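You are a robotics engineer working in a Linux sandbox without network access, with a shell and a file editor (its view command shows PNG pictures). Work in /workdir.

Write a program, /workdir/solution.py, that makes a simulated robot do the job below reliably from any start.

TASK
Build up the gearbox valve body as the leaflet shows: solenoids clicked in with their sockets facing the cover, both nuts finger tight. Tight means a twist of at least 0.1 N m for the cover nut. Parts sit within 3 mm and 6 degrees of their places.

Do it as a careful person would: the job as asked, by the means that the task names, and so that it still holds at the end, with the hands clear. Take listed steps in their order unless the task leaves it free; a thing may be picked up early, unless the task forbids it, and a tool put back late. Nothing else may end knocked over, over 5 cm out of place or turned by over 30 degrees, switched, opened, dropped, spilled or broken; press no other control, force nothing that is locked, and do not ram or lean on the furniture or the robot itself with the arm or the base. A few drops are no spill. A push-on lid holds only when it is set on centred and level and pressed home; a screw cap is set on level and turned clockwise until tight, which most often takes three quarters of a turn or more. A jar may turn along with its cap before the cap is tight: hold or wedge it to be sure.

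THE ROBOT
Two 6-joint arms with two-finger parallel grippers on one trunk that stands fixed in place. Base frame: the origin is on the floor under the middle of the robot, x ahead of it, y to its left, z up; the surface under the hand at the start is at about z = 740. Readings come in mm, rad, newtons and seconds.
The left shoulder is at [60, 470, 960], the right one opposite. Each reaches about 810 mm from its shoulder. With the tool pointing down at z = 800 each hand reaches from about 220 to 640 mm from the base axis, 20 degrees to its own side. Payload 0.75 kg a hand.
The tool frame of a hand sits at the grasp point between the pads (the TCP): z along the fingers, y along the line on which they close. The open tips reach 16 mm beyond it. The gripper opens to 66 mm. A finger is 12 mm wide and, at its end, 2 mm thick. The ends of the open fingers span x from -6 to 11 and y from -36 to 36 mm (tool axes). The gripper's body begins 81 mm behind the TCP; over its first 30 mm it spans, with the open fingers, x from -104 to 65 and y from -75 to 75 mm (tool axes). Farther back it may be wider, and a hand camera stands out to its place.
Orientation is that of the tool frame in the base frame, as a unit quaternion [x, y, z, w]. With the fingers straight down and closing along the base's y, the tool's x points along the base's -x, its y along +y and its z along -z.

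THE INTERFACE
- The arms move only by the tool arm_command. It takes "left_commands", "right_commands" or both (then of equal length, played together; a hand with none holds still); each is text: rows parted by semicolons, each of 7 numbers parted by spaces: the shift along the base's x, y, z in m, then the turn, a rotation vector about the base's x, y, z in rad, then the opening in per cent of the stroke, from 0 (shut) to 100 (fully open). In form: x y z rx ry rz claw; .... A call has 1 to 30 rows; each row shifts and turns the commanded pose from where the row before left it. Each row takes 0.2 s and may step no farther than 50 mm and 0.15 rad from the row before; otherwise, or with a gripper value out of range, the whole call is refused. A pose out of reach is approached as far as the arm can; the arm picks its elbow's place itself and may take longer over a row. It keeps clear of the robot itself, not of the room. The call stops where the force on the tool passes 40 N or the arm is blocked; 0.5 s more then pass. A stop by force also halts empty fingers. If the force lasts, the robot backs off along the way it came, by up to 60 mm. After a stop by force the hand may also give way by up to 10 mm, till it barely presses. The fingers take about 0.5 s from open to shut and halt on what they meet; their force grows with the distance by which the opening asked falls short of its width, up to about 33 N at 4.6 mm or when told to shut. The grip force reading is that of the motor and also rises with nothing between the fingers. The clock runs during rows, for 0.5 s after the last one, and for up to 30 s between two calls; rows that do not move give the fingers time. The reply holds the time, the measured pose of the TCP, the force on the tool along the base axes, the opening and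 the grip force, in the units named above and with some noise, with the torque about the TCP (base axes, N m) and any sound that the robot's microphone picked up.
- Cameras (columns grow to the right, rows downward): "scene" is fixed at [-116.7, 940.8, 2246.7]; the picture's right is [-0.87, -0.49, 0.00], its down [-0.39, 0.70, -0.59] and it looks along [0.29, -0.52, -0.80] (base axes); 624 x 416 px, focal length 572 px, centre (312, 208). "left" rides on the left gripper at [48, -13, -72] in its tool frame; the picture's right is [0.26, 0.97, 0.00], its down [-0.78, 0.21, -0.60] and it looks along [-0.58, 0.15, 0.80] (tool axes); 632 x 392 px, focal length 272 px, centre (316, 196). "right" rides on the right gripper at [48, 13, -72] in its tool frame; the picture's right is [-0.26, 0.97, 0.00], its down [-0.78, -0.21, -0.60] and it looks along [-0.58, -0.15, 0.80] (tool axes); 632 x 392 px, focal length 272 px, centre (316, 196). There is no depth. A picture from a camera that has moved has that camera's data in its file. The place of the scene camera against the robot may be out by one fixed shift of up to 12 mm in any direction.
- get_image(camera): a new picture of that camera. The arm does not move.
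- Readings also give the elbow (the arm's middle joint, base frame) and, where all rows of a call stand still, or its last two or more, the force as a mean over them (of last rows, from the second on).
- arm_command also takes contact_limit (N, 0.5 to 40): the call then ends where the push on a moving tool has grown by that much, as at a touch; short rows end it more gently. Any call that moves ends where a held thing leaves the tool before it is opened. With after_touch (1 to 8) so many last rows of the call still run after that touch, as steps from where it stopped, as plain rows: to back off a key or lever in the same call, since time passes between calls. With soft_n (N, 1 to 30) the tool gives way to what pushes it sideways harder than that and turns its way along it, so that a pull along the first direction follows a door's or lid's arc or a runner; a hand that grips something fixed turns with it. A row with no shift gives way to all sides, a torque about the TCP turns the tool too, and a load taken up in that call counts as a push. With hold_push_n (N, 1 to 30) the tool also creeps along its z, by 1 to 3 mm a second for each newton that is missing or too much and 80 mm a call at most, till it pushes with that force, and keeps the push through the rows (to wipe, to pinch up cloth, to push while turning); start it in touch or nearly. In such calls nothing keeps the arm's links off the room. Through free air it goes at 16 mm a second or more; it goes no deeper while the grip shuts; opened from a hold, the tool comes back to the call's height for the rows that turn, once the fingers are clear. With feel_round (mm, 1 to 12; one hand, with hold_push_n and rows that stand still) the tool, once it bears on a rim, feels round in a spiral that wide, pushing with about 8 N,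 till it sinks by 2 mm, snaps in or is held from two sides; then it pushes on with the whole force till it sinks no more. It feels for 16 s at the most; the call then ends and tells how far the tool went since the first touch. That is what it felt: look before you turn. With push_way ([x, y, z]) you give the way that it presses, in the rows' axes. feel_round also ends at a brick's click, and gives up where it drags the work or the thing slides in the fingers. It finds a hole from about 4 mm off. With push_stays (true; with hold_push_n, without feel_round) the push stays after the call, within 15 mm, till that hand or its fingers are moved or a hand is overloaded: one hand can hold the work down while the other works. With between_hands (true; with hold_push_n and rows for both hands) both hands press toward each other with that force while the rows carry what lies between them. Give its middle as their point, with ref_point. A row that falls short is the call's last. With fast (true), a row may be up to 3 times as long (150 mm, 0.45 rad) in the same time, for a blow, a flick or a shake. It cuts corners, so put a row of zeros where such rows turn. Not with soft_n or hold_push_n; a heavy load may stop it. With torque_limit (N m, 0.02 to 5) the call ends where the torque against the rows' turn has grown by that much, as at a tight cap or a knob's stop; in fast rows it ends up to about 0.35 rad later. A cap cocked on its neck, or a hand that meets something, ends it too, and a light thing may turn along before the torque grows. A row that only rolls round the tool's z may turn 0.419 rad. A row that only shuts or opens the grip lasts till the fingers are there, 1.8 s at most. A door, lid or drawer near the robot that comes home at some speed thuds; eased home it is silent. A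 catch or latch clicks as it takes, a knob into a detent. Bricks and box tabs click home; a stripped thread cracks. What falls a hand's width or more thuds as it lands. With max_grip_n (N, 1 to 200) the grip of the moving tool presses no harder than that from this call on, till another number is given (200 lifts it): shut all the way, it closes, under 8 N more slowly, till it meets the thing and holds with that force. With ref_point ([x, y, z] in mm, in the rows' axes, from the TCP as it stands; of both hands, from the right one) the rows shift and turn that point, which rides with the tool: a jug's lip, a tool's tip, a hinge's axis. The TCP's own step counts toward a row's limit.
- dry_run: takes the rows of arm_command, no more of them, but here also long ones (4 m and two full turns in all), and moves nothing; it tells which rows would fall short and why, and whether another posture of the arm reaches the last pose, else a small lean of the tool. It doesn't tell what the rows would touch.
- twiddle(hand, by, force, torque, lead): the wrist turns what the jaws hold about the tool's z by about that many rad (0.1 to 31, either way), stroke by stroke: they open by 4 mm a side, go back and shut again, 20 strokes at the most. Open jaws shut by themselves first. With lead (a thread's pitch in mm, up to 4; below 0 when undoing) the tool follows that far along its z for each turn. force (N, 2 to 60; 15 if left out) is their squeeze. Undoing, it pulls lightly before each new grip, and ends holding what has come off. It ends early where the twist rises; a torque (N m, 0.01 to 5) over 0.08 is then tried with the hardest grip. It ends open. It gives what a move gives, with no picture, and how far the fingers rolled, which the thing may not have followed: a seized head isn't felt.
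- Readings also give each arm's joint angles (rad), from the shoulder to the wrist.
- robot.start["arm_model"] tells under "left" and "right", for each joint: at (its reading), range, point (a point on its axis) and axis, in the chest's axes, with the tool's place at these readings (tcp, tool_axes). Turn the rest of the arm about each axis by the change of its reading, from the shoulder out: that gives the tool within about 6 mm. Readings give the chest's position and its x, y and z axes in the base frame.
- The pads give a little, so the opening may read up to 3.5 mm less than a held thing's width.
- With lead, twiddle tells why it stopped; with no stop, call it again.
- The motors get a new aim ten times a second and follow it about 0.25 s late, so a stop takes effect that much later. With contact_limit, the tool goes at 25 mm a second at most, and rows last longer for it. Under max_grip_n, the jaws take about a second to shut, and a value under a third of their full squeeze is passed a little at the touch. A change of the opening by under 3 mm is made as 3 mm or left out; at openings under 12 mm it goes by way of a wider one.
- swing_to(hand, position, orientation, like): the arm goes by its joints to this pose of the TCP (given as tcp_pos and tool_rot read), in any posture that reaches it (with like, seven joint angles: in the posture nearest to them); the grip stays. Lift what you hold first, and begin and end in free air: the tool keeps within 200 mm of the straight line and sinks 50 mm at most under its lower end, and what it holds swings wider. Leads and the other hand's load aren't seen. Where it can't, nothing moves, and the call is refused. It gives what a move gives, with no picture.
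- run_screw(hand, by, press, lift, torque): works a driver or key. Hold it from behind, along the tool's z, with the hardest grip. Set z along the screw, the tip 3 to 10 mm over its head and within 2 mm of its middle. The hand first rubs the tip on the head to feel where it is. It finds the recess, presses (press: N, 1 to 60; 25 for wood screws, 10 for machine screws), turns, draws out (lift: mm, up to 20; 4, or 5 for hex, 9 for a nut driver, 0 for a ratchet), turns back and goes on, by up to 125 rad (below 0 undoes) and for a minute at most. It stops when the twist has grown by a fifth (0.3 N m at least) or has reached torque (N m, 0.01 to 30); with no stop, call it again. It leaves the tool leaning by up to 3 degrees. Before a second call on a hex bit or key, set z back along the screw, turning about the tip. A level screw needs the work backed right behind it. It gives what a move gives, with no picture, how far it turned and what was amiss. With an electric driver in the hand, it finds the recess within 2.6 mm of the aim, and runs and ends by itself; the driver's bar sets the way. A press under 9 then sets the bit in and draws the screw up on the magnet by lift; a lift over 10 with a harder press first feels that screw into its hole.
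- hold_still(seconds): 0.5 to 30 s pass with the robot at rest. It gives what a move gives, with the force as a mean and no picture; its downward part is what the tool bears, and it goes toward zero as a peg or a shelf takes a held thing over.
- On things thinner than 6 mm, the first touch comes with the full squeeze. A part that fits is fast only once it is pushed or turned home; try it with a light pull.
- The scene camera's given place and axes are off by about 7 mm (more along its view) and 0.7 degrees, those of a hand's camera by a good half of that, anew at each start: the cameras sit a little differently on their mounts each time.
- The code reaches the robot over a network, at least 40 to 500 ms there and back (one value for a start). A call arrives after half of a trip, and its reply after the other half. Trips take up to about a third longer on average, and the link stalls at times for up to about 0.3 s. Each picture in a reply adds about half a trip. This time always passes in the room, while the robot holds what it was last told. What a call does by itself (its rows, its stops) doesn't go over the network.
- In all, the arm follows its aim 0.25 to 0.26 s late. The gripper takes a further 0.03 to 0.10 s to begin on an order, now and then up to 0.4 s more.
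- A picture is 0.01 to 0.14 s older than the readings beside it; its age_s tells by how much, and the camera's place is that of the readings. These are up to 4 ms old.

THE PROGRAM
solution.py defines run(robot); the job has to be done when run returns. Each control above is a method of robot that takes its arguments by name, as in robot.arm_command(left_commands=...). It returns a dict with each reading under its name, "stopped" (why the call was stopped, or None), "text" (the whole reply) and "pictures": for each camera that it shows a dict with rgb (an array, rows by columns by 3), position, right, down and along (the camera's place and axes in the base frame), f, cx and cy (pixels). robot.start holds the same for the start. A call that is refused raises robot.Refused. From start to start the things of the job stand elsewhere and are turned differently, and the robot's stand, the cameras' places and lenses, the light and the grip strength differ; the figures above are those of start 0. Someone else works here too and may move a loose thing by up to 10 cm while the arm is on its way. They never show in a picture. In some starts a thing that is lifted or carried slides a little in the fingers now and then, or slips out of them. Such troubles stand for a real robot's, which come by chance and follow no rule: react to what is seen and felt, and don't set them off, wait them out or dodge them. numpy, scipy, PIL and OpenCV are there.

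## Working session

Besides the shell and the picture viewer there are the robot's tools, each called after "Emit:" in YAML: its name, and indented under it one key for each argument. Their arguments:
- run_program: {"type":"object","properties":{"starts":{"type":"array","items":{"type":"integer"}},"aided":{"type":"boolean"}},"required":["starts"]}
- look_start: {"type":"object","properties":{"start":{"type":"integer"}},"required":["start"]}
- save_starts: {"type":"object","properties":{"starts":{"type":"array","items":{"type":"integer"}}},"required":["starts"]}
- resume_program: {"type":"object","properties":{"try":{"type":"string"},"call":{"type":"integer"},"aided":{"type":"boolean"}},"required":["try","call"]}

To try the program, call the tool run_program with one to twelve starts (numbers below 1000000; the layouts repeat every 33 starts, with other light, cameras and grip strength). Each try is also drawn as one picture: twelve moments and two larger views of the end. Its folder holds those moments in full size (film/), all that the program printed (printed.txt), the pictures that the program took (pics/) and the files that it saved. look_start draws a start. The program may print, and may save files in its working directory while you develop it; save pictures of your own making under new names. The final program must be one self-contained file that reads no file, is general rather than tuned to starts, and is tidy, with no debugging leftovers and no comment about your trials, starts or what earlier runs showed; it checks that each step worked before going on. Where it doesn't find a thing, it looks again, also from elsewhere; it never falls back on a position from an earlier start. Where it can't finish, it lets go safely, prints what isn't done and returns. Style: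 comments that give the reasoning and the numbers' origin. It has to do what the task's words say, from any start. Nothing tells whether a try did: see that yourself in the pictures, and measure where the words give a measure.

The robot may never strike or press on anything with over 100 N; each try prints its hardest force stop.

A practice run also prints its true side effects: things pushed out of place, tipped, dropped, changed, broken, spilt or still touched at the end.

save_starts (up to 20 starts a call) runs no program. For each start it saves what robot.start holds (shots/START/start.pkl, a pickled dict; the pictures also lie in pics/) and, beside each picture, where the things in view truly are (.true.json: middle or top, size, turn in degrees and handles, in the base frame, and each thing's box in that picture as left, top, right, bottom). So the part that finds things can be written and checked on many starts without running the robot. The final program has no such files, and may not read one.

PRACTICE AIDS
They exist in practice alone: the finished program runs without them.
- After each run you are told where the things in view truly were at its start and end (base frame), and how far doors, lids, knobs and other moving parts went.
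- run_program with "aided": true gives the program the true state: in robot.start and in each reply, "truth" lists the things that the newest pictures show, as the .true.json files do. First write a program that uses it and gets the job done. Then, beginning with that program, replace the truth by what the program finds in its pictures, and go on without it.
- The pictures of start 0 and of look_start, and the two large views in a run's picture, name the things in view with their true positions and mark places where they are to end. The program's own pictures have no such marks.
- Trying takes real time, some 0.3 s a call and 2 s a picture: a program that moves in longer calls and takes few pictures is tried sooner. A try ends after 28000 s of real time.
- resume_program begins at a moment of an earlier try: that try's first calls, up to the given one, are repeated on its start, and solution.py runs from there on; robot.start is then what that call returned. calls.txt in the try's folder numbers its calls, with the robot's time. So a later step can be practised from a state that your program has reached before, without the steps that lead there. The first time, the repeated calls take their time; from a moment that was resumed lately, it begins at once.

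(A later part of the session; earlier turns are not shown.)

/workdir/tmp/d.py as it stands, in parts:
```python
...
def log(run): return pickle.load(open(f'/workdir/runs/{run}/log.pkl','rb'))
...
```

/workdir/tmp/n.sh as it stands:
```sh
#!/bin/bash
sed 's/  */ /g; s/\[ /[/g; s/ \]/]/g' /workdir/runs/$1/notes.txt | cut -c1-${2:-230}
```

```bash
cd /workdir; tmp/n.sh 019_start2 250 | grep -v '^ body\|^survey' | head -30; echo; tmp/n.sh 019_start7 250 | grep -v '^ body\|^survey' | head -30;  echo; tmp/n.sh 019_start0 130 | grep -v '^ body\|^survey\|^ hold' | head -90
```

```text
left 8 [0. 0.93 0.79 8.41 -3.17 -13.01 1.99 4.28 -3.19 4.22 2.72 -0.89 -0.5 -49.06 1.45 2.74]
right 8 [-0. 2.1 -1.42 -7.41 13.72 -3.32 -1.55 -0.57 -4.36 2.34 6.6 -7.35 -0.28 -47.91 0.57 4.31]
cover grey left stop [-165. -40.] [90. 5. 21.] 7.06 0.0 180.0 call 60
 pick 62 123 0.91 0.91 [0.85 1.36 -0.18 0.1 -0.06 -0.07]
 at [-0.58 -0.66 0.3 -0.12 -0.04 -0.17]
 width 48.5 [0.22 0.83 0.69 0. -0.05 0.01]
 #68 t=128.9 arm_command stopped in row 8 (left hand): the arm was blocked; the commanded pose is now the measured one ['stopped in row 8 (left hand): the arm was blocked; the commanded pose is now the measured one']
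Traceback (most recent call last):
 File "solution.py", line 1415, in run
 try: _run(_Rec(robot))
 ~~~~^^^^^^^^^^^^^
 File "solution.py", line 1383, in run
 job.fit(seat)
 ~~~~~~~^^^^^^
 File "solution.py", line 1355, in fit
 self.set_down(carry) if carry.seat.mouth == TABLE else self.insert(carry, False)
 ~~~~~~~~~~~~~^^^^^^^
 File "solution.py", line 1206, in set_down
 self.travel(arm, at(z=10) @ seat.T @ carry.last @ inv(arm.hold))
 ~~~~~~~~~~~^^^^^^^^^^^^^^^^^^^^^^^^^^^^^^^^^^^^^^^^^^^^^^^^^^^^^
 File "solution.py", line 1039, in travel
 self.guard(arm, arm.follow(arm.line(start, up, 22) + arm.arc(up, over, 32) + arm.line(over, T, 18)))
 ~~~~~~~~~~^^^^^^^^^^^^^^^^^^^^^^^^^^^^^^^^^^^^^^^^^^^^^^^^^^^^^^^^^^^^^^^^^^^^^^^^^^^^^^^^^^^^^^^^^^
 File "solution.py", line 1049, in guard
 raise Trouble("the hand was stopped on its way")
<run_path>.Trouble: the hand was stopped on its way

cpu 13.95

left 8 [-0. 14.99 -10.01 13.7 63.13 -33.59 -1.23 -0.32 1.75 4.33 0.29 2.64 11.46 53.33 3.83 5.27]
right 8 [0. 7.21 -4.66 14.06 -52.64 -6.75 -3.09 0.37 6.68 -0.09 2.86 -1.41 -9.19 47.07 2.74 -8.26]
cover grey left stop [-165. -40.] [90. 25. 28.] 9.69 180.0 180.0 call 60
 pick 62 87 0.75 0.75 [0.58 -0.45 -0.95 0.03 -0. 0.17]
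 at [-0.82 -0.38 0.31 0.13 -0.1 -0.38]
 width 48.4 [1.06 -0.82 3.22 -0.19 -0.46 -0.22]
 #66 t=107.1 arm_command stopped in row 3 (left hand): the held thing left the tool; the commanded pose is now the measured one ['stopped in row 3 (left hand): the held thing left the tool; the commanded pose is now the measured one']
ASTRAY the cover slipped out of the fingers
Traceback (most recent call last):
 File "solution.py", line 1415, in run
 try: _run(_Rec(robot))
 ~~~~^^^^^^^^^^^^^
 File "solution.py", line 1383, in run
 job.fit(seat)
 ~~~~~~~^^^^^^
 File "solution.py", line 1348, in fit
 carry = plan(bench, self.arms, [part for part in parts if part.stops] or parts, seat)
 File "solution.py", line 989, in plan
 raise Trouble("no grip reaches both the part and its place")
<run_path>.Trouble: no grip reaches both the part and its place

cpu 16.36

left 8 [0. 5.65 2.39 -10.94 -29.27 15.62 0.5 -1.15 0.01 -3.33 -1.74 5.57 -6.86 -52.49 3.65 -2.56]
right 8 [-0. 0.06 -0.96 44.06 -26.19 22.09 4.27 -0.06 -8.97 -5.2 6.03 -7.02 0.1 -57.61 0.3 -15.37]
cover grey left [-34.2 35.1] [90. 0. 0.] 1.09 180.0 180.0 call 60
 pick 62 130 0.94 0.94 [1.06 -1.58 0.98 -0.1 0.07 0.1]
 at [-1.32 0.93 -1.77 0.18 0.33 0.11]
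 width 43.9 [-3.23 1.34 -3.39 0.22 0.65 -0.12]
 over 0 [-0.61 -0.07 -1.04 0.06 -0.02 -0.05] 544.44
 inside [-0.4 1.09 -10.85 -0.02 0.22 0.09] [1.4 -0.3 -2.4]
 foot [-0.2 1.27 -11.52] -10.85
 slide 24.97 12.97 0.0 [-0.18 1.49 10.] [1.3 -0.8 -1.5]
 slide 10.0 0.0 0.0 [-0.15 1.4 0.12] [0.9 0.1 7.5]
 down [-0.15 1.4 0.12 0.28 -0.06 0.04] [0.9 0.1 7.5]
 press 5.0 [-0.05 1.4 -0.06 0.12 -0.22 0.04] [-2.5 2.8 13.3] 43.9
 press 10.0 [-0.05 1.4 -0.06 0.12 -0.22 0.04] [-2.2 3.6 13.6] 43.9
 press 15.0 [0.05 1.41 -0.07 0.2 -0.14 0.04] [-4.7 5.4 18.5] 43.9
 misfit 94 81 0.59 0.59 [0.17 0.31 0.26 -0.31 -0.35 -0.06] 0.37
nut brass right stop [-165. -80.] [0. 0. 0.] 0.02 0.0 60.0 call 94
 pick 97 48 0.94 0.94 [0.27 -0.28 0.29 -0.02 -0. 3.56]
 at [0.99 0.02 0.32 -0.14 -0.27 -0.2]
 width 11.9 [0.99 0.02 0.22 -0.14 -0.27 -0.1]
 set down [1.85 0.39 0.34 0.11 -0.5 -0.14]
nut brass left [-34.2 113.1] [0. 0. 0.] 0.05 -120.0 -60.0 call 109
 pick 112 4 0.09 0.03 [-6.31 -6.53 0.26 -0. 0. -0.]
ASTRAY the nut is no longer where it was
nut brass right stop [-165. -80.] [0. 0. 0.] 0.1 0.0 60.0 call 125
 pick 127 51 1.0 1.0 [-0.22 0.73 0.59 -0.01 0.01 -8.7]
 at [-0.01 -0.6 -0.69 -0.06 0.09 0.11]
 width 11.9 [0.07 -0.71 -0.71 -0.16 -0.03 0.11]
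 set down [0.24 -0.58 0.72 0.02 -0.08 -0.09]
nut brass left [-34.2 113.1] [0. 0. 0.] 0.05 -120.0 -60.0 call 140
 pick 143 46 0.92 0.92 [0.61 -0.48 -0.21 0. -0.02 -1.21]
 at [0.05 0.09 -1.09 0.22 -0.11 -0.08]
 width 14.6 [-0.45 1.01 -1.8 0.34 0.09 -0.07]
 over 0 [-0.5 -0.01 -0.42 -0.17 0.07 -0.02] 494.92
 on [0.28 -0.07 -1.49] -0.45 [-0.6 -0.2 13.6] [0.09, 0.18, 0.03] 14.6
 #157 t=257.0 arm_command stopped in row 8 (left hand): the held thing left the tool; the commanded pose is now the measured one [
 back [-8. -15.66 -5.07] 2.31 [-2.4 1.3 -0.9] [-0.09, -0.07, 0.01] 0.0
 forth [-8.33 -16.54 -7.56] -2.6 [2.9 -2.9 -0.7] [0.08, 0.08, 0.02] 0.0
 pull [3.87 -2.96 11.49] -2.61 [1.2 0.9 -2.7] [-0.15, -0.07, 0.01] 0.0
ASTRAY the nut slipped out of the fingers
nut brass right stop [-165. 40.] [0. 35. 0.] 3.5 0.0 60.0 call 234
 pick 236 42 1.0 1.0 [-0.32 0.36 -0.22 -0. 0. -0.]
 at [1.13 0.56 -0.07 -0.3 0.15 -0.08]
 width 12.2 [0.3 1.47 0.57 0.01 0.09 0.16]
 set down [2.84 1.09 -0.02 -0.1 -0.36 -0.24]
nut brass left [-34.2 113.1] [0. 0. 0.] 0.06 -120.0 -60.0 call 251
 pick 254 49 0.96 0.96 [3. 0.79 0.57 0.02 0.01 -0.36]
 at [-1.01 0.44 -0.65 -0.02 0.21 0.17]
 width 11.9 [-1.3 1.45 -0.67 0.19 0.35 0.17]
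 over 0 [3.01 0.99 6.53 -0.45 -0.79 0.29] 494.43
 #276 t=438.7 arm_command stopped in row 4 (left hand): the force on the tool passed its limit at 44 N (the readings are from afte
 on [3.13 0.13 10.82] -0.46 [-2.1 0.6 0.7] [-0.11, -0.14, 0.01] 11.9
 back [1.56 -0.36 12.53] 2.61 [-4.4 2.8 -0.5] [-0.05, -0.18, -0.07] 11.9
 forth [2.38 0.03 12.72] -2.63 [-4.9 1.1 0.5] [-0.04, -0.14, 0.0] 11.9
 pull [-6.63 -10.69 19.52] -2.63 [-1.5 1.5 -1.6] [-0.08, -0.1, 0.0] 11.9
 over 0 [-9.41 -13.11 0.91 -0.17 0.23 -1.37] 495.04
 on [-11.78 -15.78 -3.11] -0.45 [-11.3 -6. 12.9] [0.18, 0.05, 0.08] 11.9
 back [-5.98 -19.5 -5.43] 2.59 [1.2 -13.9 2.7] [0.02, -0.1, -0.22] 11.9
 forth [10.05 22.41 -13.13] -2.63 [-4.9 3.7 0.] [-0.08, -0.13, -0.01] 11.9
 pull [11.78 18. -7.52] -2.63 [1.3 0.4 -3.9] [-0.08, -0.16, -0.03] 11.9
 over 1.2 [8.3 12.68 -0.61 0.04 0.32 1.11] 508.18
 on [13.68 11.96 -2.16] -0.43 [9.6 6.3 11.4] [-0.06, 0.15, 0.04] 11.9
 #317 t=489.9 arm_command stopped in row 8 (left hand): the force on the tool passed its limit at 40 N (the readings are from afte
 back [1.85 15.31 -9.15] 2.21 [-1.6 -0.7 2.] [0.02, 0.04, 0.05] 11.9
 forth [8.77 22.93 -10.54] -2.6 [7. -0.8 2.3] [0.0, 0.17, 0.02] 11.9
 pull [10.99 17.87 -5.02] -2.61 [3.8 10. 0.4] [0.05, -0.04, -0.06] 11.9
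 over 1.2 [7.89 13.85 0.27 0.2 1.42 1.74] 486.0
 on [10.68 14.62 1.38] -0.49 [2.8 11.3 12.5] [0.02, 0.2, -0.01] 11.9
 back [1.99 20.13 -9.43] 2.58 [-9.7 18.9 13.7] [-0.36, -0.07, -0.31] 11.9
 forth [14.45 8.91 -7.19] -2.57 [17.3 -2. 3.8] [0.04, 0.18, 0.19] 11.9
 pull [12.98 8.71 -2.91] -2.58 [19.1 -1. -20.3] [-0.01, -0.3, 0.21] 11.9
 open [3.1 -7.4 0.92] 2.62 [0.4 -1.9 -0.2] [0.0, 0.05, 0.03] 27.9
 shut [1.16 0.29 0.66] 2.62 [-2.7 1.6 2.2] [-0.14, 0.0, 0.01] 12.2
 turned [1.97 0.16 -0.46] -2.59 [-1.1 -0.1 7.1] [0.04, 0.07, 0.02] 11.9
 open [1.13 1.74 -7.07] 2.62 [3.9 -2.4 -1.2] [0.02, 0.07, -0.02] 27.9
 shut [1.55 -0.32 1.03] 2.62 [-2. 1.1 1.] [-0.12, 0.0, 0.03] 11.9
 turned [2.16 0.04 -0.42] -2.58 [2.4 -0.9 8.] [0.13, 0.23, 0.01] 11.9
 open [1.23 2.24 -6.24] 2.61 [3.9 -2.9 0.1] [0.03, 0.14, -0.04] 27.9
 shut [1.65 -0.52 1.46] 2.62 [-2. 0.5 2.4] [0.07, 0.13, -0.03] 11.9
 turned [2.55 0.05 0.15] -2.59 [-0.9 0.9 8.9] [0.13, 0.24, 0.04] 11.9
 open [2.62 0.02 -5.05] 2.62 [2.3 -1.6 -0.8] [-0.01, -0.04, 0.0] 27.9
 shut [1.14 -0.11 2.] 2.62 [-3.2 2.6 1.3] [-0.11, -0.13, 0.0] 11.9
 turned [1.95 0.16 0.88] -2.59 [0.1 -0.8 7.2] [0.06, 0.06, 0.04] 11.9
 open [0.32 0.61 -4.04] 2.62 [3.9 -2.2 -0.2] [-0.01, 0.11, 0.0] 27.9
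 shut [1.14 0.8 0.71] 2.62 [-3.2 1.7 3.] [-0.1, -0.12, 0.04] 11.9
 turned [1.24 0.15 -0.4] -2.59 [1.8 -1.1 5.9] [0.13, 0.13, 0.04] 11.9
 open [13.61 27.29 -3.91] 2.6 [-0.6 10.6 0.6] [0.04, -0.09, -0.06] 27.2
 shut [-3.71 -24.58 16.75] 2.65 [0.1 -0.8 -1.3] [0.03, 0.04, -0.03] 0.0
 turned [2.04 -25.34 25.76] -2.6 [2.7 -1.3 1.2] [0.05, 0.06, 0.0] 0.0
 open [1.01 -24.07 19.36] 2.62 [2.2 -1.9 -2.2] [-0.03, -0.07, -0.01] 27.9
```

```bash
cd /workdir/tmp; OMP_NUM_THREADS=1 python j.py 019_start20 136 148 375 425 2>&1 | sed 's/  */ /g; s/\[ /[/g; s/ \]/]/g' | cut -c1-200
```

```text
q [1.04, 0.84, 1.27, -0.03, 1.01, 0.03] up [2.1 -7.8 0.9 3. 3.5 2.] down [-2.1 -38.3 -13. -3. -3.5 -2.]
137 1 daim [0. 0. 0. 0. 0. 0.] dq [0.7 2.3 -3.1 -2.4 -2.6 2.1] aim-q [3.7 -13.3 -11.1 2.1 -0.3 -1.7] dtcp [0.6 -1. -0.4]
138 3 daim [0.3 -45.4 -6.1 3.3 25. 0.7] dq [0.3 -13.9 -7.7 3.6 22.3 0.7] aim-q [3.8 -44.8 -9.5 1.8 2.4 -1.6] dtcp [-0.1 -1.2 9.2]
139 16 daim [-272.4 -1.8 -230.2 -8.5 269.8 -275.4] dq [-265.4 -35.6 -240.6 -6.7 270.8 -275.6] aim-q [-3.2 -11. 0.9 0. 1.4 -1.4] dtcp [129.2 68.9 85.8]
141 1 daim [-0.8 1.4 8.5 0.1 -10. -2.6] dq [-0.5 4.3 1.5 -0. -5.9 -2.1] aim-q [-3.5 -13.9 7.9 0.2 -2.8 -1.9] dtcp [0.4 0. -2.8]
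142 1 daim [-1.5 -0.9 2.6 -0. 9. -0.1] dq [0.5 0.2 7.8 -3. -3.1 1.5] aim-q [-5.4 -15.1 2.7 3.1 9.3 -3.5] dtcp [-0.9 1.3 -2.4]
143 1 daim [-1.5 -34.2 0.7 6.8 1.5 -0.3] dq [-5.2 -1.1 1.6 5.7 4.1 -4.1] aim-q [-1.7 -48.2 1.8 4.1 6.7 0.3] dtcp [0.4 2.1 0.1]
144 4 daim [-0. 43.7 12.6 -6. -31.2 4.] dq [0.3 -4.6 12.2 -0.3 -15.9 -0.3] aim-q [-2. 0.2 2.1 -1.6 -8.6 4.5] dtcp [0.1 -0.3 -1.]
145 8 daim [0. 0. -0. -0. 0. 2861.4] dq [23.9 8.4 6.2 6.7 -11.6 2066.7] aim-q [-25.9 -8.2 -4.1 -8.3 3. 799.3] dtcp [-10.4 -10. -6.4]
146 15 daim [25.9 8.2 4.1 8.3 -3. -5236.] dq [10.9 30.6 -49.8 -19.7 49.9 -4424.3] aim-q [-10.9 -30.6 49.8 19.7 -49.9 -12.4] dtcp [-1.2 -1.8 -2.3]
147 4 daim [-25.9 -50.2 -30.3 -2.3 30.5 -1.4] dq [-27.1 -28.3 -22.2 -1.7 31.1 -4.3] aim-q [-9.7 -52.5 41.7 19.1 -50.5 -9.4] dtcp [12.8 8.8 22.1]
148 0 daim [7.6 -5.3 -91.7 -16. 106.6 6.8] dq [0.2 -16.4 -38. 4.6 56.3 -4.9] aim-q [-2.3 -41.3 -12. -1.5 -0.1 2.3] dtcp [-0.7 -0.6 20.2]
q [0.78, 0.89, 0.88, -0.05, 1.43, 2.63] up [2.1 -8.2 1.3 3. 3.6 2.] down [-2.1 -41.2 -14.5 -3. -3.4 -2.]
376 1 daim [0. 0. 0. 0. 0. 0.] dq [3.8 2.7 -5. -1.5 4.7 2.6] aim-q [-6.2 -35. 84.8 7.1 -81.9 -7.5] dtcp [-1.2 -1.3 0.]
377 18 daim [-0. -0. 0. 0. -0. -5239.3] dq [-13.6 -3.3 14.4 26.7 -13. -5252.] aim-q [7.4 -31.8 70.3 -19.6 -68.9 5.2] dtcp [0.9 2.2 -2.6]
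378 1 daim [0. 0. 0. 0. 0. 0.] dq [0.1 2.7 -3.3 -2.9 10.2 -3.5] aim-q [7.3 -34.5 73.7 -16.6 -79.1 8.7] dtcp [-0.7 1.4 -0.4]
379 14 daim [0. 0. -0. -0. 0. 5236.] dq [13.8 4.6 -6.7 -24.8 6.2 5238.8] aim-q [-6.5 -39.1 80.4 8.1 -85.2 5.8] dtcp [-1.8 -2. -0.4]
380 1 daim [-5.2 -33.7 1.4 0.9 -2.5 9.] dq [-5.5 -1.4 -1. 1.7 -1.7 9.9] aim-q [-6.3 -71.4 82.8 7.3 -86. 5.] dtcp [2.4 1.4 1.]
381 1 daim [5.8 -1.5 -0. 0.2 0. -5.2] dq [1.9 3.7 -17.8 -0.3 10.3 3.] aim-q [-2.4 -76.6 100.6 7.8 -96.3 -3.2] dtcp [0.8 -2.2 3.1]
382 1 daim [0.8 -0.2 -0. -0. -0. -2.] dq [1.6 0.4 -1. -2. 0.8 -2.5] aim-q [-3.2 -77.2 101.7 9.7 -97.2 -2.7] dtcp [-0.3 -0.4 0.1]
383 1 daim [0.1 -0.2 -0. 0.6 0. -1.2] dq [0. 0. 0. 0. 0. 0.] aim-q [-3.1 -77.4 101.7 10.4 -97.2 -3.9] dtcp [0. 0. 0.]
384 1 daim [0.1 -0.2 -0. 0.6 0. -1.2] dq [0. 0. 0. 0. 0. 0.] aim-q [-2.9 -77.6 101.7 11. -97.2 -5.1] dtcp [0. 0. 0.]
385 1 daim [0.1 -0.2 -0. 0.6 0. -1.2] dq [0. 0. 0. 0. 0. 0.] aim-q [-2.8 -77.8 101.7 11.7 -97.2 -6.2] dtcp [0. 0. 0.]
386 1 daim [0.1 -0.2 -0. 0.6 0. -1.2] dq [-0.9 -9.4 7.9 6.7 -7.7 -6.2] aim-q [-1.8 -68.7 93.8 5.6 -89.5 -1.2] dtcp [-0.2 -1. 2.8]
387 1 daim [-0. 35. 0. -7.1 -0. 0.2] dq [0.5 0.9 1.3 -3.8 0.4 -0.1] aim-q [-2.3 -34.6 92.5 2.2 -89.9 -0.9] dtcp [0. 0.7 -0.8]
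388 1 daim [-0. 1.8 0. 0.1 -0. 0.4] dq [-0.1 1.6 3.1 0.2 -2.8 -1.5] aim-q [-2.2 -34.4 89.4 2.1 -87.1 1.] dtcp [-0.3 0.3 -1.8]
389 1 daim [0. 0. 0. 0. 0. 0.] dq [1.9 0.8 -1.6 -1.6 3.2 2.] aim-q [-4. -35.2 91. 3.7 -90.3 -1.] dtcp [-0.7 -0.3 0.1]
390 18 daim [-0. -0. 0. 0. -0. -5233.7] dq [-10.3 -0.6 13. 20.4 -11. -5239.9] aim-q [6.2 -34.5 78.1 -16.7 -79.3 5.2] dtcp [0.3 2. -3.6]
391 1 daim [0. 0. 0. 0. 0. 0.] dq [-0.5 -1.1 2.7 1.3 -2.9 -8.8] aim-q [6.7 -33.4 75.4 -18. -76.4 14.] dtcp [0. 0. -0.2]
392 14 daim [0. 0. -0. -0. 0. 5236.] dq [12.5 4. -3.2 -27.3 5.8 5240.7] aim-q [-5.8 -37.4 78.5 9.3 -82.2 9.3] dtcp [-1.5 -0.6 -1.]
393 1 daim [-5.6 -33.2 1.4 8.5 -2.5 4.7] dq [-4.3 0.9 -18.7 7.6 10.9 9.3] aim-q [-7. -71.5 98.6 10.2 -95.6 4.7] dtcp [2.4 -1.1 4.8]
394 1 daim [4.6 33.8 -0. -0.2 0. -0.1] dq [-0.5 3.1 4.1 4.3 -5.8 1.9] aim-q [-1.9 -40.8 94.4 5.8 -89.8 2.7] dtcp [-0.6 -0.2 -3.]
395 1 daim [0.4 -34. -0. -7.6 -0. -0.9] dq [0.4 3.8 -6.9 -7.4 8.1 1.3] aim-q [-1.8 -78.6 101.3 5.5 -97.9 0.5] dtcp [0.7 1.1 0.]
396 1 daim [0.7 -1.4 -0. 6.7 0. -0.9] dq [-0.6 -2.6 3.7 6. -1.9 0.1] aim-q [-0.5 -77.4 97.7 6.3 -96. -0.5] dtcp [-0.8 -0.4 0.3]
397 1 daim [0. 0. 0. 0. 0. 0.] dq [3.2 -5. 7.2 -0.9 -10.1 2.1] aim-q [-3.7 -72.5 90.5 7.2 -86. -2.5] dtcp [-0.6 -1.7 0.6]
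398 18 daim [-0. -0. 0. 0. -0. -5238.8] dq [-14.2 -20.2 29.3 24.6 -21.4 -5241.6] aim-q [10.5 -52.3 61.2 -17.4 -64.6 0.2] dtcp [1.3 2.9 2.5]
399 1 daim [0. 0. 0. 0. 0. 0.] dq [3. 1.2 -7.4 1. 7.7 -11.5] aim-q [7.5 -53.5 68.6 -18.4 -72.3 11.7] dtcp [-1.1 -1.5 1.5]
400 14 daim [0. 0. -0. -0. 0. 5236.] dq [13.6 -16.3 -7.1 -27.2 7.9 5238.2] aim-q [-6.1 -37.2 75.7 8.8 -80.1 9.5] dtcp [0. -3. 11.3]
401 1 daim [-6.3 47. 1.4 -0.1 -2.5 5.5] dq [-6.3 43.4 -5.1 0.5 -2. 8.9] aim-q [-6.1 -33.6 82.1 8.2 -80.6 6.2] dtcp [0.1 4.7 -22.6]
402 1 daim [5.2 -37.5 -0. -0.3 0. 0.] dq [0.1 2. -4.4 0.5 4.6 7.] aim-q [-0.9 -73.1 86.6 7.4 -85.2 -0.9] dtcp [-0.1 -0.1 0.2]
403 1 daim [1.1 -4.8 0. -6.9 -0. -6.] dq [0.2 -8.8 -0.1 -3.4 -0.9 -3.8] aim-q [0. -69.1 86.7 3.9 -84.3 -3.] dtcp [1.3 -0.5 4.9]
404 1 daim [1.2 -1.1 -0. 0.4 0. -0.7] dq [0. -0.1 0.1 -0.1 -0.1 -2.8] aim-q [1.1 -70.1 86.6 4.5 -84.2 -1.] dtcp [0. 0. 0.]
405 1 daim [1.1 -1.1 0. 6.6 -0. 0.] dq [4.3 -0.5 1.2 2.3 1. -1.7] aim-q [-2.1 -70.7 85.3 8.7 -85.3 0.8] dtcp [-2.3 -1.7 -0.1]
406 1 daim [0. 0. 0. 0. 0. 0.] dq [-0.4 0.9 -1.4 -2.2 -1.2 2.8] aim-q [-1.7 -71.6 86.8 10.9 -84.1 -2.1] dtcp [0.8 0.1 -0.1]
407 18 daim [-0. -0. 0. 0. -0. -5234.9] dq [-13.3 -20.8 28.5 28.1 -19.8 -5239.8] aim-q [11.6 -50.9 58.3 -17.1 -64.4 2.9] dtcp [0.4 2.1 3.]
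408 1 daim [0. 0. 0. 0. 0. 0.] dq [3.5 -0.3 -10.8 -1.2 9.4 -4.6] aim-q [8. -50.6 69. -15.9 -73.8 7.5] dtcp [-0.5 -1.9 3.3]
409 14 daim [-0. 0. -0. 0. 0. 5236.] dq [15. -6.1 -22.6 -25.7 19.8 5234.1] aim-q [-6.9 -44.5 91.7 9.7 -93.6 9.4] dtcp [-0.4 -4.1 10.2]
410 1 daim [-7.7 46.1 1.3 0.1 -2.5 5.7] dq [-6.1 38.1 0.4 2.4 -4.4 11.7] aim-q [-8.5 -36.5 92.6 7.4 -91.7 3.4] dtcp [-0.5 4.6 -21.3]
411 1 daim [-0.5 -36.9 0. -6.9 -0. -0.8] dq [-4.5 0.6 -4.4 -2.1 4.1 2.9] aim-q [-4.5 -74. 97. 2.5 -95.8 -0.2] dtcp [2.2 1.9 1.]
412 1 daim [6. -3.6 0. -0.1 0. -5.6] dq [1.9 -3.6 3.2 -1. -7.5 0.6] aim-q [-0.4 -74. 93.8 3.3 -88.3 -6.4] dtcp [0.2 -1.4 1.]
413 1 daim [1. -3. 0. 0. -0. -1.6] dq [0.7 0.2 -0.5 -0.2 0.1 -4.9] aim-q [-0.1 -77.2 94.3 3.5 -88.4 -3.1] dtcp [-0.2 -0.3 0.]
414 1 daim [0. 0. 0. 0. 0. 0.] dq [3.2 1.1 -3.9 -1.4 7.1 -2.4] aim-q [-3.3 -78.3 98.1 5. -95.5 -0.7] dtcp [-1.4 -0.7 0.6]
415 18 daim [0. -0. 0. -0. -0. -5233.7] dq [-10.6 -31.4 44. 20.7 -33.8 -5234.5] aim-q [7.3 -46.9 54.2 -15.7 -61.7 0.1] dtcp [0.4 2. 4.4]
416 1 daim [0. 0. 0. 0. 0. 0.] dq [-0.2 -0.1 -9.2 1.3 7.8 -14.8] aim-q [7.4 -46.9 63.3 -17. -69.5 14.9] dtcp [0.5 -0.7 2.7]
417 14 daim [0. 0. -0. -0. 0. 5236.] dq [14.2 -8. -15. -24.6 9.7 5247.1] aim-q [-6.7 -38.8 78.3 7.6 -79.2 3.7] dtcp [0. -4.2 9.]
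418 1 daim [-6.6 45.3 1.3 7.4 -2.5 3.2] dq [-4.1 32.4 2.4 6.1 -3.2 7.3] aim-q [-9.2 -25.9 77.3 8.9 -78.5 -0.4] dtcp [-1.9 3.4 -18.7]
419 1 daim [-0.7 -35.5 0. -6.7 0. -5.] dq [-4.6 -0.2 -8. -2.3 8.3 -4.5] aim-q [-5.4 -61.2 85.2 4.4 -86.7 -0.9] dtcp [2.4 1.8 2.5]
420 1 daim [5.7 -1.1 0. 6.6 -0. 0.2] dq [0.8 0.3 -1.9 0.1 1.6 0.7] aim-q [-0.4 -62.5 87.1 10.9 -88.4 -1.3] dtcp [-0.2 -0.4 0.4]
421 1 daim [1.1 -0.8 -0. 0.5 0. 0.1] dq [3.8 1.9 -4.9 0.4 5.1 0.7] aim-q [-3.1 -65.2 92. 11. -93.5 -2.] dtcp [-1.5 -1.6 0.4]
422 1 daim [0. 0. 0. 0. 0. 0.] dq [-0.4 -1.5 2.2 -0.3 -2.6 -0.3] aim-q [-2.7 -63.7 89.8 11.3 -90.8 -1.7] dtcp [0.3 0.1 0.2]
423 18 daim [0. -0. 0. -0. -0. -5234.5] dq [22.4 -37.3 73.5 -7.8 -43.7 -1593.3] aim-q [-25.2 -26.4 16.3 19. -47.1 -3642.9] dtcp [-12. -3.3 -0.6]
424 1 daim [25.2 26.4 -16.3 -19. 47.1 3642.9] dq [0.1 0.4 -0.8 -0.4 7.6 -0.] aim-q [-0.1 -0.4 0.8 0.4 -7.6 0.] dtcp [-0.9 1. 0.1]
425 0 daim [2.2 -73.5 -71.1 2.8 100.3 -4.2] dq [-0.1 -37.7 -49.1 1.6 82.4 -1.] aim-q [2.2 -36.2 -21.3 1.6 10.3 -3.1] dtcp [0. -0.2 35.4]
```

```bash
cd /workdir/tmp; cat d.py; cat > t1.py <<'E'
from d import *
L=log(sys.argv[1]); pat=sys.argv[2]; last={}
for e in L:
    if e[0]=='call' and 'truth' in e[4]:
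        for t in e[4]['truth']:
            if pat in t['name']:
                s=str({k:v for k,v in t.items() if k in('middle','turn','tilt','top')})
                if last.get(t['name'])!=s: print(e[1],t['name'],s); last[t['name']]=s
E
python - <<'E'
from d import *
L=log('019_start20')
for e in L:
    if e[0]=='call' and 'truth' in e[4] and e[1]>140:
        print(e[1],e[2],[t for t in e[4]['truth'] if 'nut' in str(t)][:2]); break
for e in L:
    if e[0]=='call' and e[1] in (67,68,145,423): print(e[1],e[4]['text'][:900])
E
```

```text
import sys,pickle,time,glob
for _f in sorted(glob.glob('/workdir/src/[a-h]_*.py')): exec(compile(open(_f).read(),_f,'exec'))
np.set_printoptions(suppress=True,linewidth=200,precision=2)
from v import grid,plot
def log(run): return pickle.load(open(f'/workdir/runs/{run}/log.pkl','rb'))
def views(run,L=None):
    out=[]
    for e in (L or log(run)):
        if e[0]=='view':
            v=View(cv2.imdecode(e[3],1),e[5],(316,196),e[4],e[6],e[7]); v.id,v.name,v.tool,v.width,v.q,v.errors=e[1],e[2],*e[6:10]; out.append(v)
    return out
def u8(v,gam=1): return (255*(np.clip(v.rgb,0,255)/255)**gam).astype(np.uint8)
def lab(im,t): im=np.ascontiguousarray(im); cv2.putText(im,str(t),(4,im.shape[0]-6),0,.6,(0,255,0),2); return im
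def dots(im,uv,s=1,c=(0,255,0)):
    for p in uv:
        if np.isfinite(p).all() and abs(p).max()<5000: cv2.circle(im,tuple(np.round(((p+.5)*s-.5)*8).astype(int)),6,c,-1,cv2.LINE_AA,3)
def balance(V):
    for name in ('left','right'):
        g=np.stack(np.meshgrid(np.arange(-15,35,5.),np.arange(-60,120,5.)),-1).reshape(-1,2); P=np.c_[g,0*g[:,0]]
        c=np.vstack([sample(v.rgb,v.project(P)[None])[0] for v in V[:16] if v.name==name]); c=c[np.isfinite(c[:,0])]; c=c[c.sum(1)>np.percentile(c.sum(1),50)]
        w=np.median(c/c.mean(1,keepdims=True),0).astype(np.float32)
        for v in V:
            if v.name==name: v.rgb=v.rgb/w
    return V
def crop(v,K,T,floor=-1e9,txt='',z=4,h=150,gam=.8):
    c=v.project(apply(T,(0,0,-K.height/3))); M=np.array([[z,0,h-z*c[0]],[0,z,h-z*c[1]]]); im=cv2.warpAffine(u8(v,gam),M,(2*h,2*h),flags=cv2.INTER_CUBIC)
    e=K.edges(v,T,floor)
    if len(e): dots(im,(v.project(apply(T,e[:,:3]))-c)*z+h)
    cv2.putText(im,txt,(2,12),0,.45,(255,255,255),1); return im
141 arm_command []
67 t: 109.9
left_tcp_pos: [620.6, 282.2, 800.8]
left_tool_rot: [-0.43, 0.894, 0.051, 0.114]
left_wrist_force: [2.5, -0.7, -2.2]
left_moment: [0.02, 0.07, 0.01]
left_opening: 43.8
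left_gripper_force: 27.2
left_joint angles: [0.403, 1.002, 0.0, 0.829, -0.251, 1.246, 1.372]
left_elbow: [321.9, 357.9, 1070.8]
right_tcp_pos: [317.8, -447.0, 1000.7]
right_tool_rot: [0.012, 1.0, 0.028, -0.004]
right_wrist_force: [-0.2, -0.7, -0.7]
right_moment: [-0.03, -0.03, -0.02]
right_opening: 65.9
right_gripper_force: 0.1
right_joint angles: [0.045, -0.305, 0.0, 2.091, 0.058, 1.363, 0.058]
right_elbow: [26.9, -472.0, 1263.7]
left joints allow a turn about the tool's z of: [4.363, -1.571]
chest position: [-0.0, 0.1, 959.9]
chest axes: [[1.0, 0.0, -0.0001], [0.0, 1.0, 0.0], [0.0001, 0.0, 1.0]]
stops so far: 1
stopped in row 8 (left hand): the arm was blocked; the commanded pose is now the measured one
68 t: 111.2
left_tcp_pos: [621.5, 281.5, 832.2]
left_tool_rot: [-0.431, 0.894, 0.05, 0.114]
left_wrist_force: [5.9, -2.1, 0.2]
left_moment: [0.01, 0.15, 0.04]
left_opening: 0.0
left_gripper_force: 24.3
left_joint angles: [0.403, 0.967, 0.0, 0.789, -0.246, 1.316, 1.356]
left_elbow: [317.9, 360.0, 1081.0]
right_tcp_pos: [317.8, -447.0, 1000.7]
right_tool_rot: [0.012, 1.0, 0.028, -0.004]
right_wrist_force: [0.3, -0.2, -0.9]
right_moment: [-0.02, -0.02, 0.01]
right_opening: 65.9
right_gripper_force: 0.1
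right_joint angles: [0.045, -0.305, 0.0, 2.091, 0.058, 1.363, 0.058]
right_elbow: [26.9, -472.0, 1263.7]
chest position: [-0.1, 0.1, 959.9]
chest axes: [[1.0, 0.0, 0.0], [0.0, 1.0, 0.0], [0.0, 0.0, 1.0]]
stops so far: 1
stopped (left hand): the held thing left the tool; the commanded pose is now the measured one
145 t: 233.9
left_tcp_pos: [446.8, 80.3, 841.3]
left_tool_rot: [-0.486, 0.874, -0.006, 0.013]
left_wrist_force: [2.3, -2.3, 0.7]
left_moment: [0.05, 0.1, 0.05]
left_opening: 0.0
left_gripper_force: 24.2
left_joint angles: [0.798, 0.805, 0.0, 1.049, -0.023, 1.269, 1.819]
left_elbow: [240.1, 286.2, 1125.0]
right_tcp_pos: [320.8, -445.1, 1001.1]
right_tool_rot: [0.013, 1.0, 0.028, 0.0]
right_wrist_force: [-0.6, -0.2, -1.0]
right_moment: [0.06, -0.01, 0.02]
right_opening: 20.0
right_gripper_force: 0.0
right_joint angles: [0.052, -0.3, 0.0, 2.086, 0.058, 1.354, 0.065]
right_elbow: [28.1, -472.2, 1263.9]
left joints allow a turn about the tool's z of: [4.887, -1.222]
chest position: [-0.1, 0.1, 959.9]
chest axes: [[1.0, 0.0, 0.0], [0.0, 1.0, 0.0], [0.0, 0.0, 1.0]]
stops so far: 1
stopped in row 6 (left hand): the held thing left the tool; the commanded pose is now the measured one
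423 t: 633.3
left_tcp_pos: [446.4, 84.3, 838.9]
left_tool_rot: [-0.104, 0.994, 0.041, 0.003]
left_wrist_force: [3.0, -4.2, 2.0]
left_moment: [0.05, 0.09, 0.01]
left_opening: 0.0
left_gripper_force: 23.1
left_joint angles: [0.805, 0.864, 0.0, 0.946, -0.054, 1.393, 1.023]
left_elbow: [245.0, 278.0, 1108.9]
right_tcp_pos: [319.3, -445.1, 998.9]
right_tool_rot: [0.012, 1.0, 0.029, -0.005]
right_wrist_force: [-0.1, -0.3, -0.2]
right_moment: [-0.02, -0.01, 0.02]
right_opening: 20.0
right_gripper_force: 0.0
right_joint angles: [0.051, -0.297, 0.0, 2.089, 0.059, 1.356, 0.061]
right_elbow: [28.9, -471.9, 1264.0]
left joints allow a turn about the tool's z of: [4.014, -1.92]
chest position: [0.2, 0.1, 959.8]
chest axes: [[1.0, 0.0, 0.0001], [0.0, 1.0, 0.0], [-0.0001, 0.0, 1.0]]
stops so far: 2, the hardest at 40 N
stopped in row 6 (left hand): the held thing left the tool; the commanded pose is now th
```

```bash
cd /workdir/tmp; for r in 019_start20 019_start2 019_start7; do OMP_NUM_THREADS=1 python j.py $r 61 70 2>&1 | sed 's/  */ /g; s/\[ /[/g; s/ \]/]/g' | cut -c1-200; done; python - <<'E'
from d import *
for r,ids in (('019_start20',(66,67)),('019_start2',(67,68))):
  L=log(r)
  for e in L:
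    if e[0]=='call' and e[1] in ids:
        R=np.array([[float(x) for x in row.split()] for row in e[3]['left_commands'].split(';')]); print(e[1],e[4]['t'],e[4]['left_tcp_pos'],e[4]['left_opening']); print((R[:10,:6]*1000).round(0))
E
cat ../runs/019_start20/printed.txt | tail -20; ls ../runs/019_start20
```

```text
q [0.4, 0.95, 0.91, -0.27, 1.08, 1.43] up [2.1 -8.4 0.2 3. 3.2 2.] down [-2.1 -42. -15.4 -3. -3.8 -2.]
63 3 daim [0.8 32.6 -16.9 -5. -28.6 9.] dq [-0.3 31.4 -6. -1.5 -23.7 3.9] aim-q [-1.5 -5.9 -16.2 -8.2 -7.1 4.6] dtcp [1.1 -0.7 -16.2]
64 6 daim [-0. 40.3 19.3 -6.3 -42.8 12.7] dq [0.4 46.5 -4.3 -9.4 -37.5 12.9] aim-q [-2. -12.1 7.3 -5. -12.4 4.5] dtcp [0.4 0.1 -25.2]
65 1 daim [0. 0. 0. 0. 0. 0.] dq [-0.3 -2.2 8.6 -2.3 -12. 1.3] aim-q [-1.7 -9.9 -1.3 -2.7 -0.4 3.1] dtcp [0.3 0.1 -0.9]
66 3 daim [-0.4 -49.9 1.2 8.4 20.8 -10.3] dq [0.4 -4.9 -2.3 4.5 32. -10.5] aim-q [-2.5 -54.8 2.3 1.1 -11.6 3.3] dtcp [-4.3 1.8 2.5]
67 30 daim [441.8 -161.4 -90.6 354.8 265.7 -1407.3] dq [-1.8 -20.8 -81.8 30.5 203.4 -59.7] aim-q [441.1 -195.5 -6.5 325.4 50.7 -1344.4] dtcp [-12.6 5.6 32.3]
68 0 daim [-439. 115.3 -36.8 -318.3 17.2 1327.5] dq [0. -34.8 -39.1 6.8 70.3 -17.3] aim-q [2.1 -45.4 -4.3 0.3 -2.4 0.4] dtcp [0.9 -0.7 31.4]
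69 0 daim [-4.2 -16. -41.5 5. 54.2 -13.1] dq [0.1 -23.5 -23. 8.1 41.9 -10.2] aim-q [-2.2 -38. -22.8 -2.8 9.8 -2.5] dtcp [-0.5 -1. 20.1]
70 22 daim [661.2 -1406.1 1712. -110.6 -349.1 -375.3] dq [653.6 -1425.1 1689. -111.8 -345.1 -375.6] aim-q [5.4 -19. 0.3 -1.7 5.9 -2.2] dtcp [-400.1 22.4 95.5]
q [0.26, 1.04, 0.75, 0.06, 0.99, -1.51] up [2.1 -8.6 -0.5 3. 2.9 2.] down [-2.1 -43.6 -16.5 -3. -4.1 -2.]
63 3 daim [-6.9 31.7 -1.6 2.9 -27.3 -7.] dq [-2.2 25.7 6.6 6.3 -35.3 -11.3] aim-q [-2.3 -5.7 -2.2 -0.8 -4.5 2.5] dtcp [1. 0.4 -16.6]
64 6 daim [-0. 39.8 2.7 2.4 -42.4 -4.] dq [-0.1 38.7 5.1 2.4 -43.7 -4.] aim-q [-2.2 -4.5 -4.6 -0.7 -3.2 2.5] dtcp [-0.1 0.1 -24.]
65 1 daim [-0.4 1.4 -0.5 -0.5 -0.8 0.6] dq [0.3 0.4 3. 0.1 -3.4 0.] aim-q [-2.8 -3.6 -8.1 -1.3 -0.6 3.] dtcp [-0.3 -0.1 -1.1]
66 1 daim [0. 0. 0. 0. 0. 0.] dq [-1.7 1.8 -5.3 -3.5 3.8 3.] aim-q [-1.1 -5.4 -2.8 2.3 -4.5 -0.] dtcp [0.8 1.5 0.4]
67 3 daim [-1.4 -54.2 2. -0.8 23.5 4.3] dq [0.2 -18.7 9.7 -1.5 16.3 3.3] aim-q [-2.7 -40.9 -10.5 3. 2.8 1.] dtcp [-2.1 0.5 7.6]
68 30 daim [894.7 -541.6 835.5 -483.7 -84.9 1360.1] dq [-1.7 -10.6 -131.5 -11.6 241.3 15.2] aim-q [893.7 -571.8 956.4 -469.1 -323.5 1345.8] dtcp [-10.1 4.3 38.6]
69 0 daim [-891.6 502.4 -1023. 464.2 402.1 -1338.7] dq [0.5 -6.4 -57.6 -5.2 85.9 4.3] aim-q [1.6 -63. -9. 0.3 -7.4 2.8] dtcp [-2.6 1. 19.8]
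q [0.53, 0.95, 0.99, -0.06, 0.48, -0.7] up [2.1 -8.3 -1.8 3. 2.3 2.] down [-2.1 -42.7 -17.3 -3. -4.7 -2.]
63 3 daim [-0.2 35.9 -18.7 -0.2 -34.7 5.4] dq [0. 34. -0.8 -13.9 -33.1 19.4] aim-q [1.9 -4.6 -24.5 9.8 -0.8 -5.8] dtcp [0.7 0.6 -18.7]
64 6 daim [-0. 46.7 -7.8 2.8 -38.6 -0.3] dq [0.5 47.5 -10. 11.9 -37.6 -12.6] aim-q [1.4 -5.5 -22.3 0.7 -1.8 6.4] dtcp [-0.5 -1.8 -23.9]
65 1 daim [0. 0. 0. 0. 0. 0.] dq [-0.9 -1.7 -3.6 0.3 -3. 2.3] aim-q [2.3 -3.8 -18.7 0.4 1.1 4.1] dtcp [1.8 -0.4 3.]
66 3 daim [-0.2 -58.9 20.9 3.9 16.9 -7.5] dq [2.2 -24.5 12.2 -2.7 12.5 -0.9] aim-q [-0.1 -38.2 -10. 7. 5.5 -2.5] dtcp [-1.5 -0.5 10.4]
67 0 daim [-2. -42. 11.5 -1.2 30.8 -2.7] dq [0.7 -36.9 -0.3 6.9 39.1 -10.9] aim-q [-2.8 -43.3 1.8 -1.1 -2.9 5.6] dtcp [-0.4 -0.5 20.4]
68 28 daim [571.6 -1456.5 1462.1 -279.7 554.6 1702.] dq [569.2 -1490.3 1465.4 -281.9 549.2 1710.1] aim-q [-0.4 -9.4 -1.5 1.1 2.6 -2.4] dtcp [-445. 171.9 140.5]
70 6 daim [-342.4 209.6 -169.8 57.8 -141.1 -342.7] dq [-343.8 202.9 -159.3 66.2 -134.6 -354.4] aim-q [1. -2.7 -12. -7.2 -3.9 9.3] dtcp [92.3 0.8 2.]
66 107.7 [633.2, 276.6, 768.5] 44.0
[[  4.  -1.  22. -10. -25.   0.]
 [ -1.  -1.   4.  -4.   3.  -2.]
 [ -0.   0.   3.   0.  -0.   0.]]
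67 109.9 [620.6, 282.2, 800.8] 43.8
[[ -4.   2.  -1.  11.  24.  -1.]
 [  3.  -1.  17.  -6. -14.   1.]
 [ -1.   0.  16.   0.  -0.   1.]
 [ -1.   0.  19.   0.  -0.   1.]
 [ -1.   1.  20.   0.  -0.   1.]
 [ -1.   1.  19.   0.  -0.   1.]
 [ -1.   0.  16.   0.  -0.   1.]
 [ -1.   0.  12.   0.  -0.   1.]
 [ -0.   0.   6.   0.  -0.   1.]
 [ -3.  -9.  -0.   2.   7. -41.]]
67 126.6 [688.3, 294.8, 776.6] 45.4
[[  5.  -0.  26.  -7. -28.  -0.]
 [ -0.   0.   5.   0.   0.   0.]
 [ -0.   0.   3.  -1.   1.   4.]]
68 128.9 [678.2, 299.1, 815.2] 44.6
[[ -2.   1.   5.   2.   7.   1.]
 [  3.   0.  21.   2. -17.  -1.]
 [ -1.   0.  20.   0.  -0.   0.]
 [ -1.   0.  22.   0.  -0.   1.]
 [ -1.   0.  20.   0.  -0.   1.]
 [ -1.   0.  15.   0.  -0.   1.]
 [ -0.   0.   8.   0.  -0.   0.]
 [ -6. -10.  -6.   2.  13.   2.]
 [ -6. -12.  -0.  -0.   6.   8.]
 [ -9. -15.  -0.   0.   7.  11.]]
calls.txt
film
film.png
log.pkl
notes.txt
pics
printed.txt
solution.py
```

View /workdir/runs/019_start2/film.png

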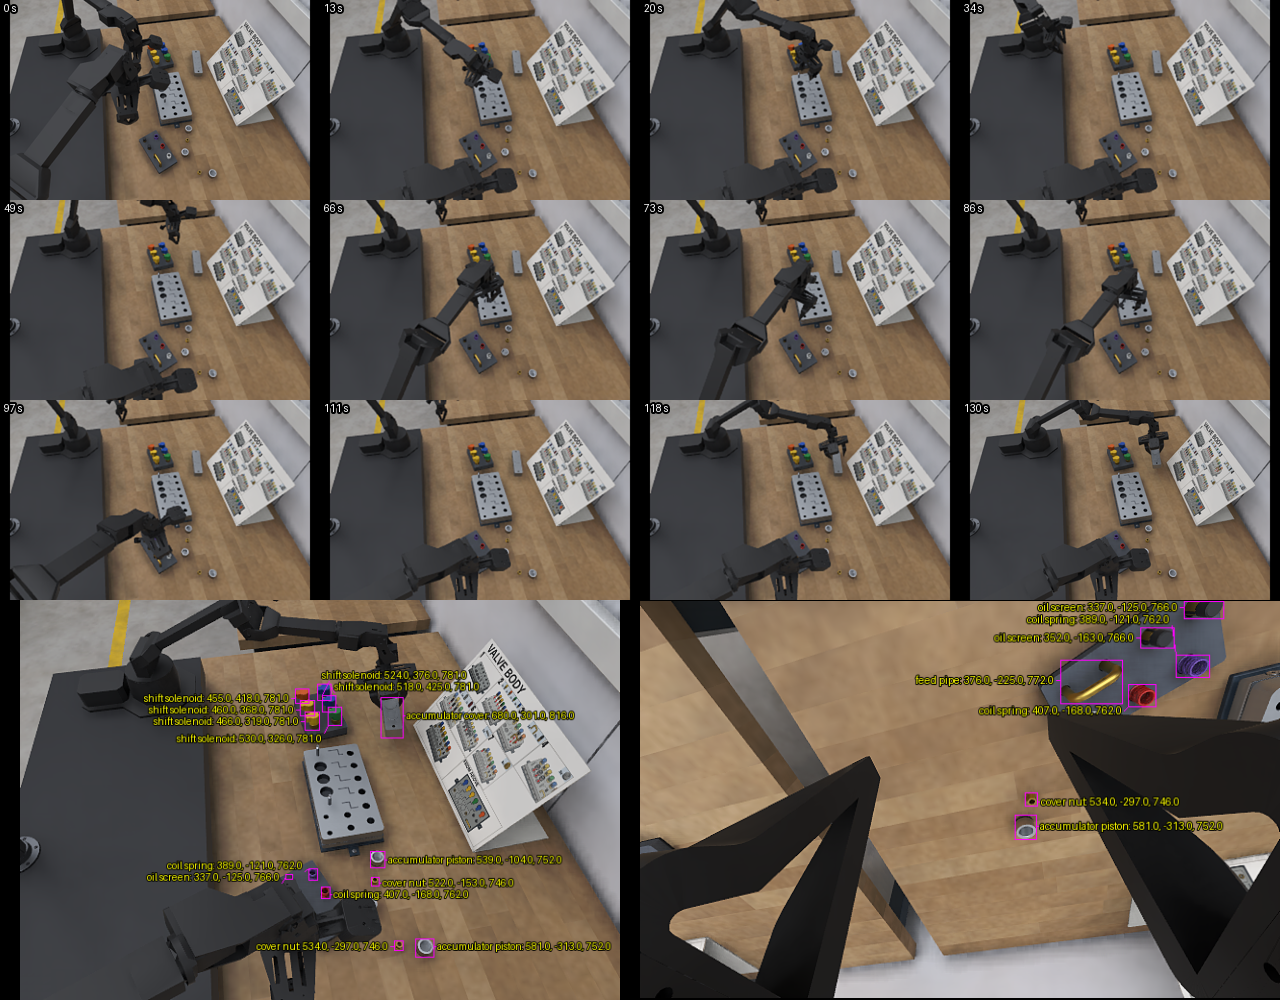

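```bash
cd /workdir; ls runs/019_start2/film; sed -n 60,72p runs/019_start2/calls.txt | cut -c1-220; cat runs/019_start2/printed.txt | tail -5
```

```text
00_0s.png
01_13s.png
02_20s.png
03_34s.png
04_49s.png
05_66s.png
06_73s.png
07_86s.png
08_97s.png
09_111s.png
10_118s.png
11_130s.png
60 111.5 s arm_command
61 118.0 s arm_command
62 118.3 s get_image
63 119.9 s arm_command
64 121.9 s arm_command
65 123.0 s arm_command
66 124.7 s arm_command
67 126.6 s arm_command
68 128.9 s arm_command
69 130.0 s swing_to
    ~~~~~~~~~~^^^^^^^^^^^^^^^^^^^^^^^^^^^^^^^^^^^^^^^^^^^^^^^^^^^^^^^^^^^^^^^^^^^^^^^^^^^^^^^^^^^^^^^^^^
  File "solution.py", line 1049, in guard
    raise Trouble("the hand was stopped on its way")
<run_path>.Trouble: the hand was stopped on its way
```

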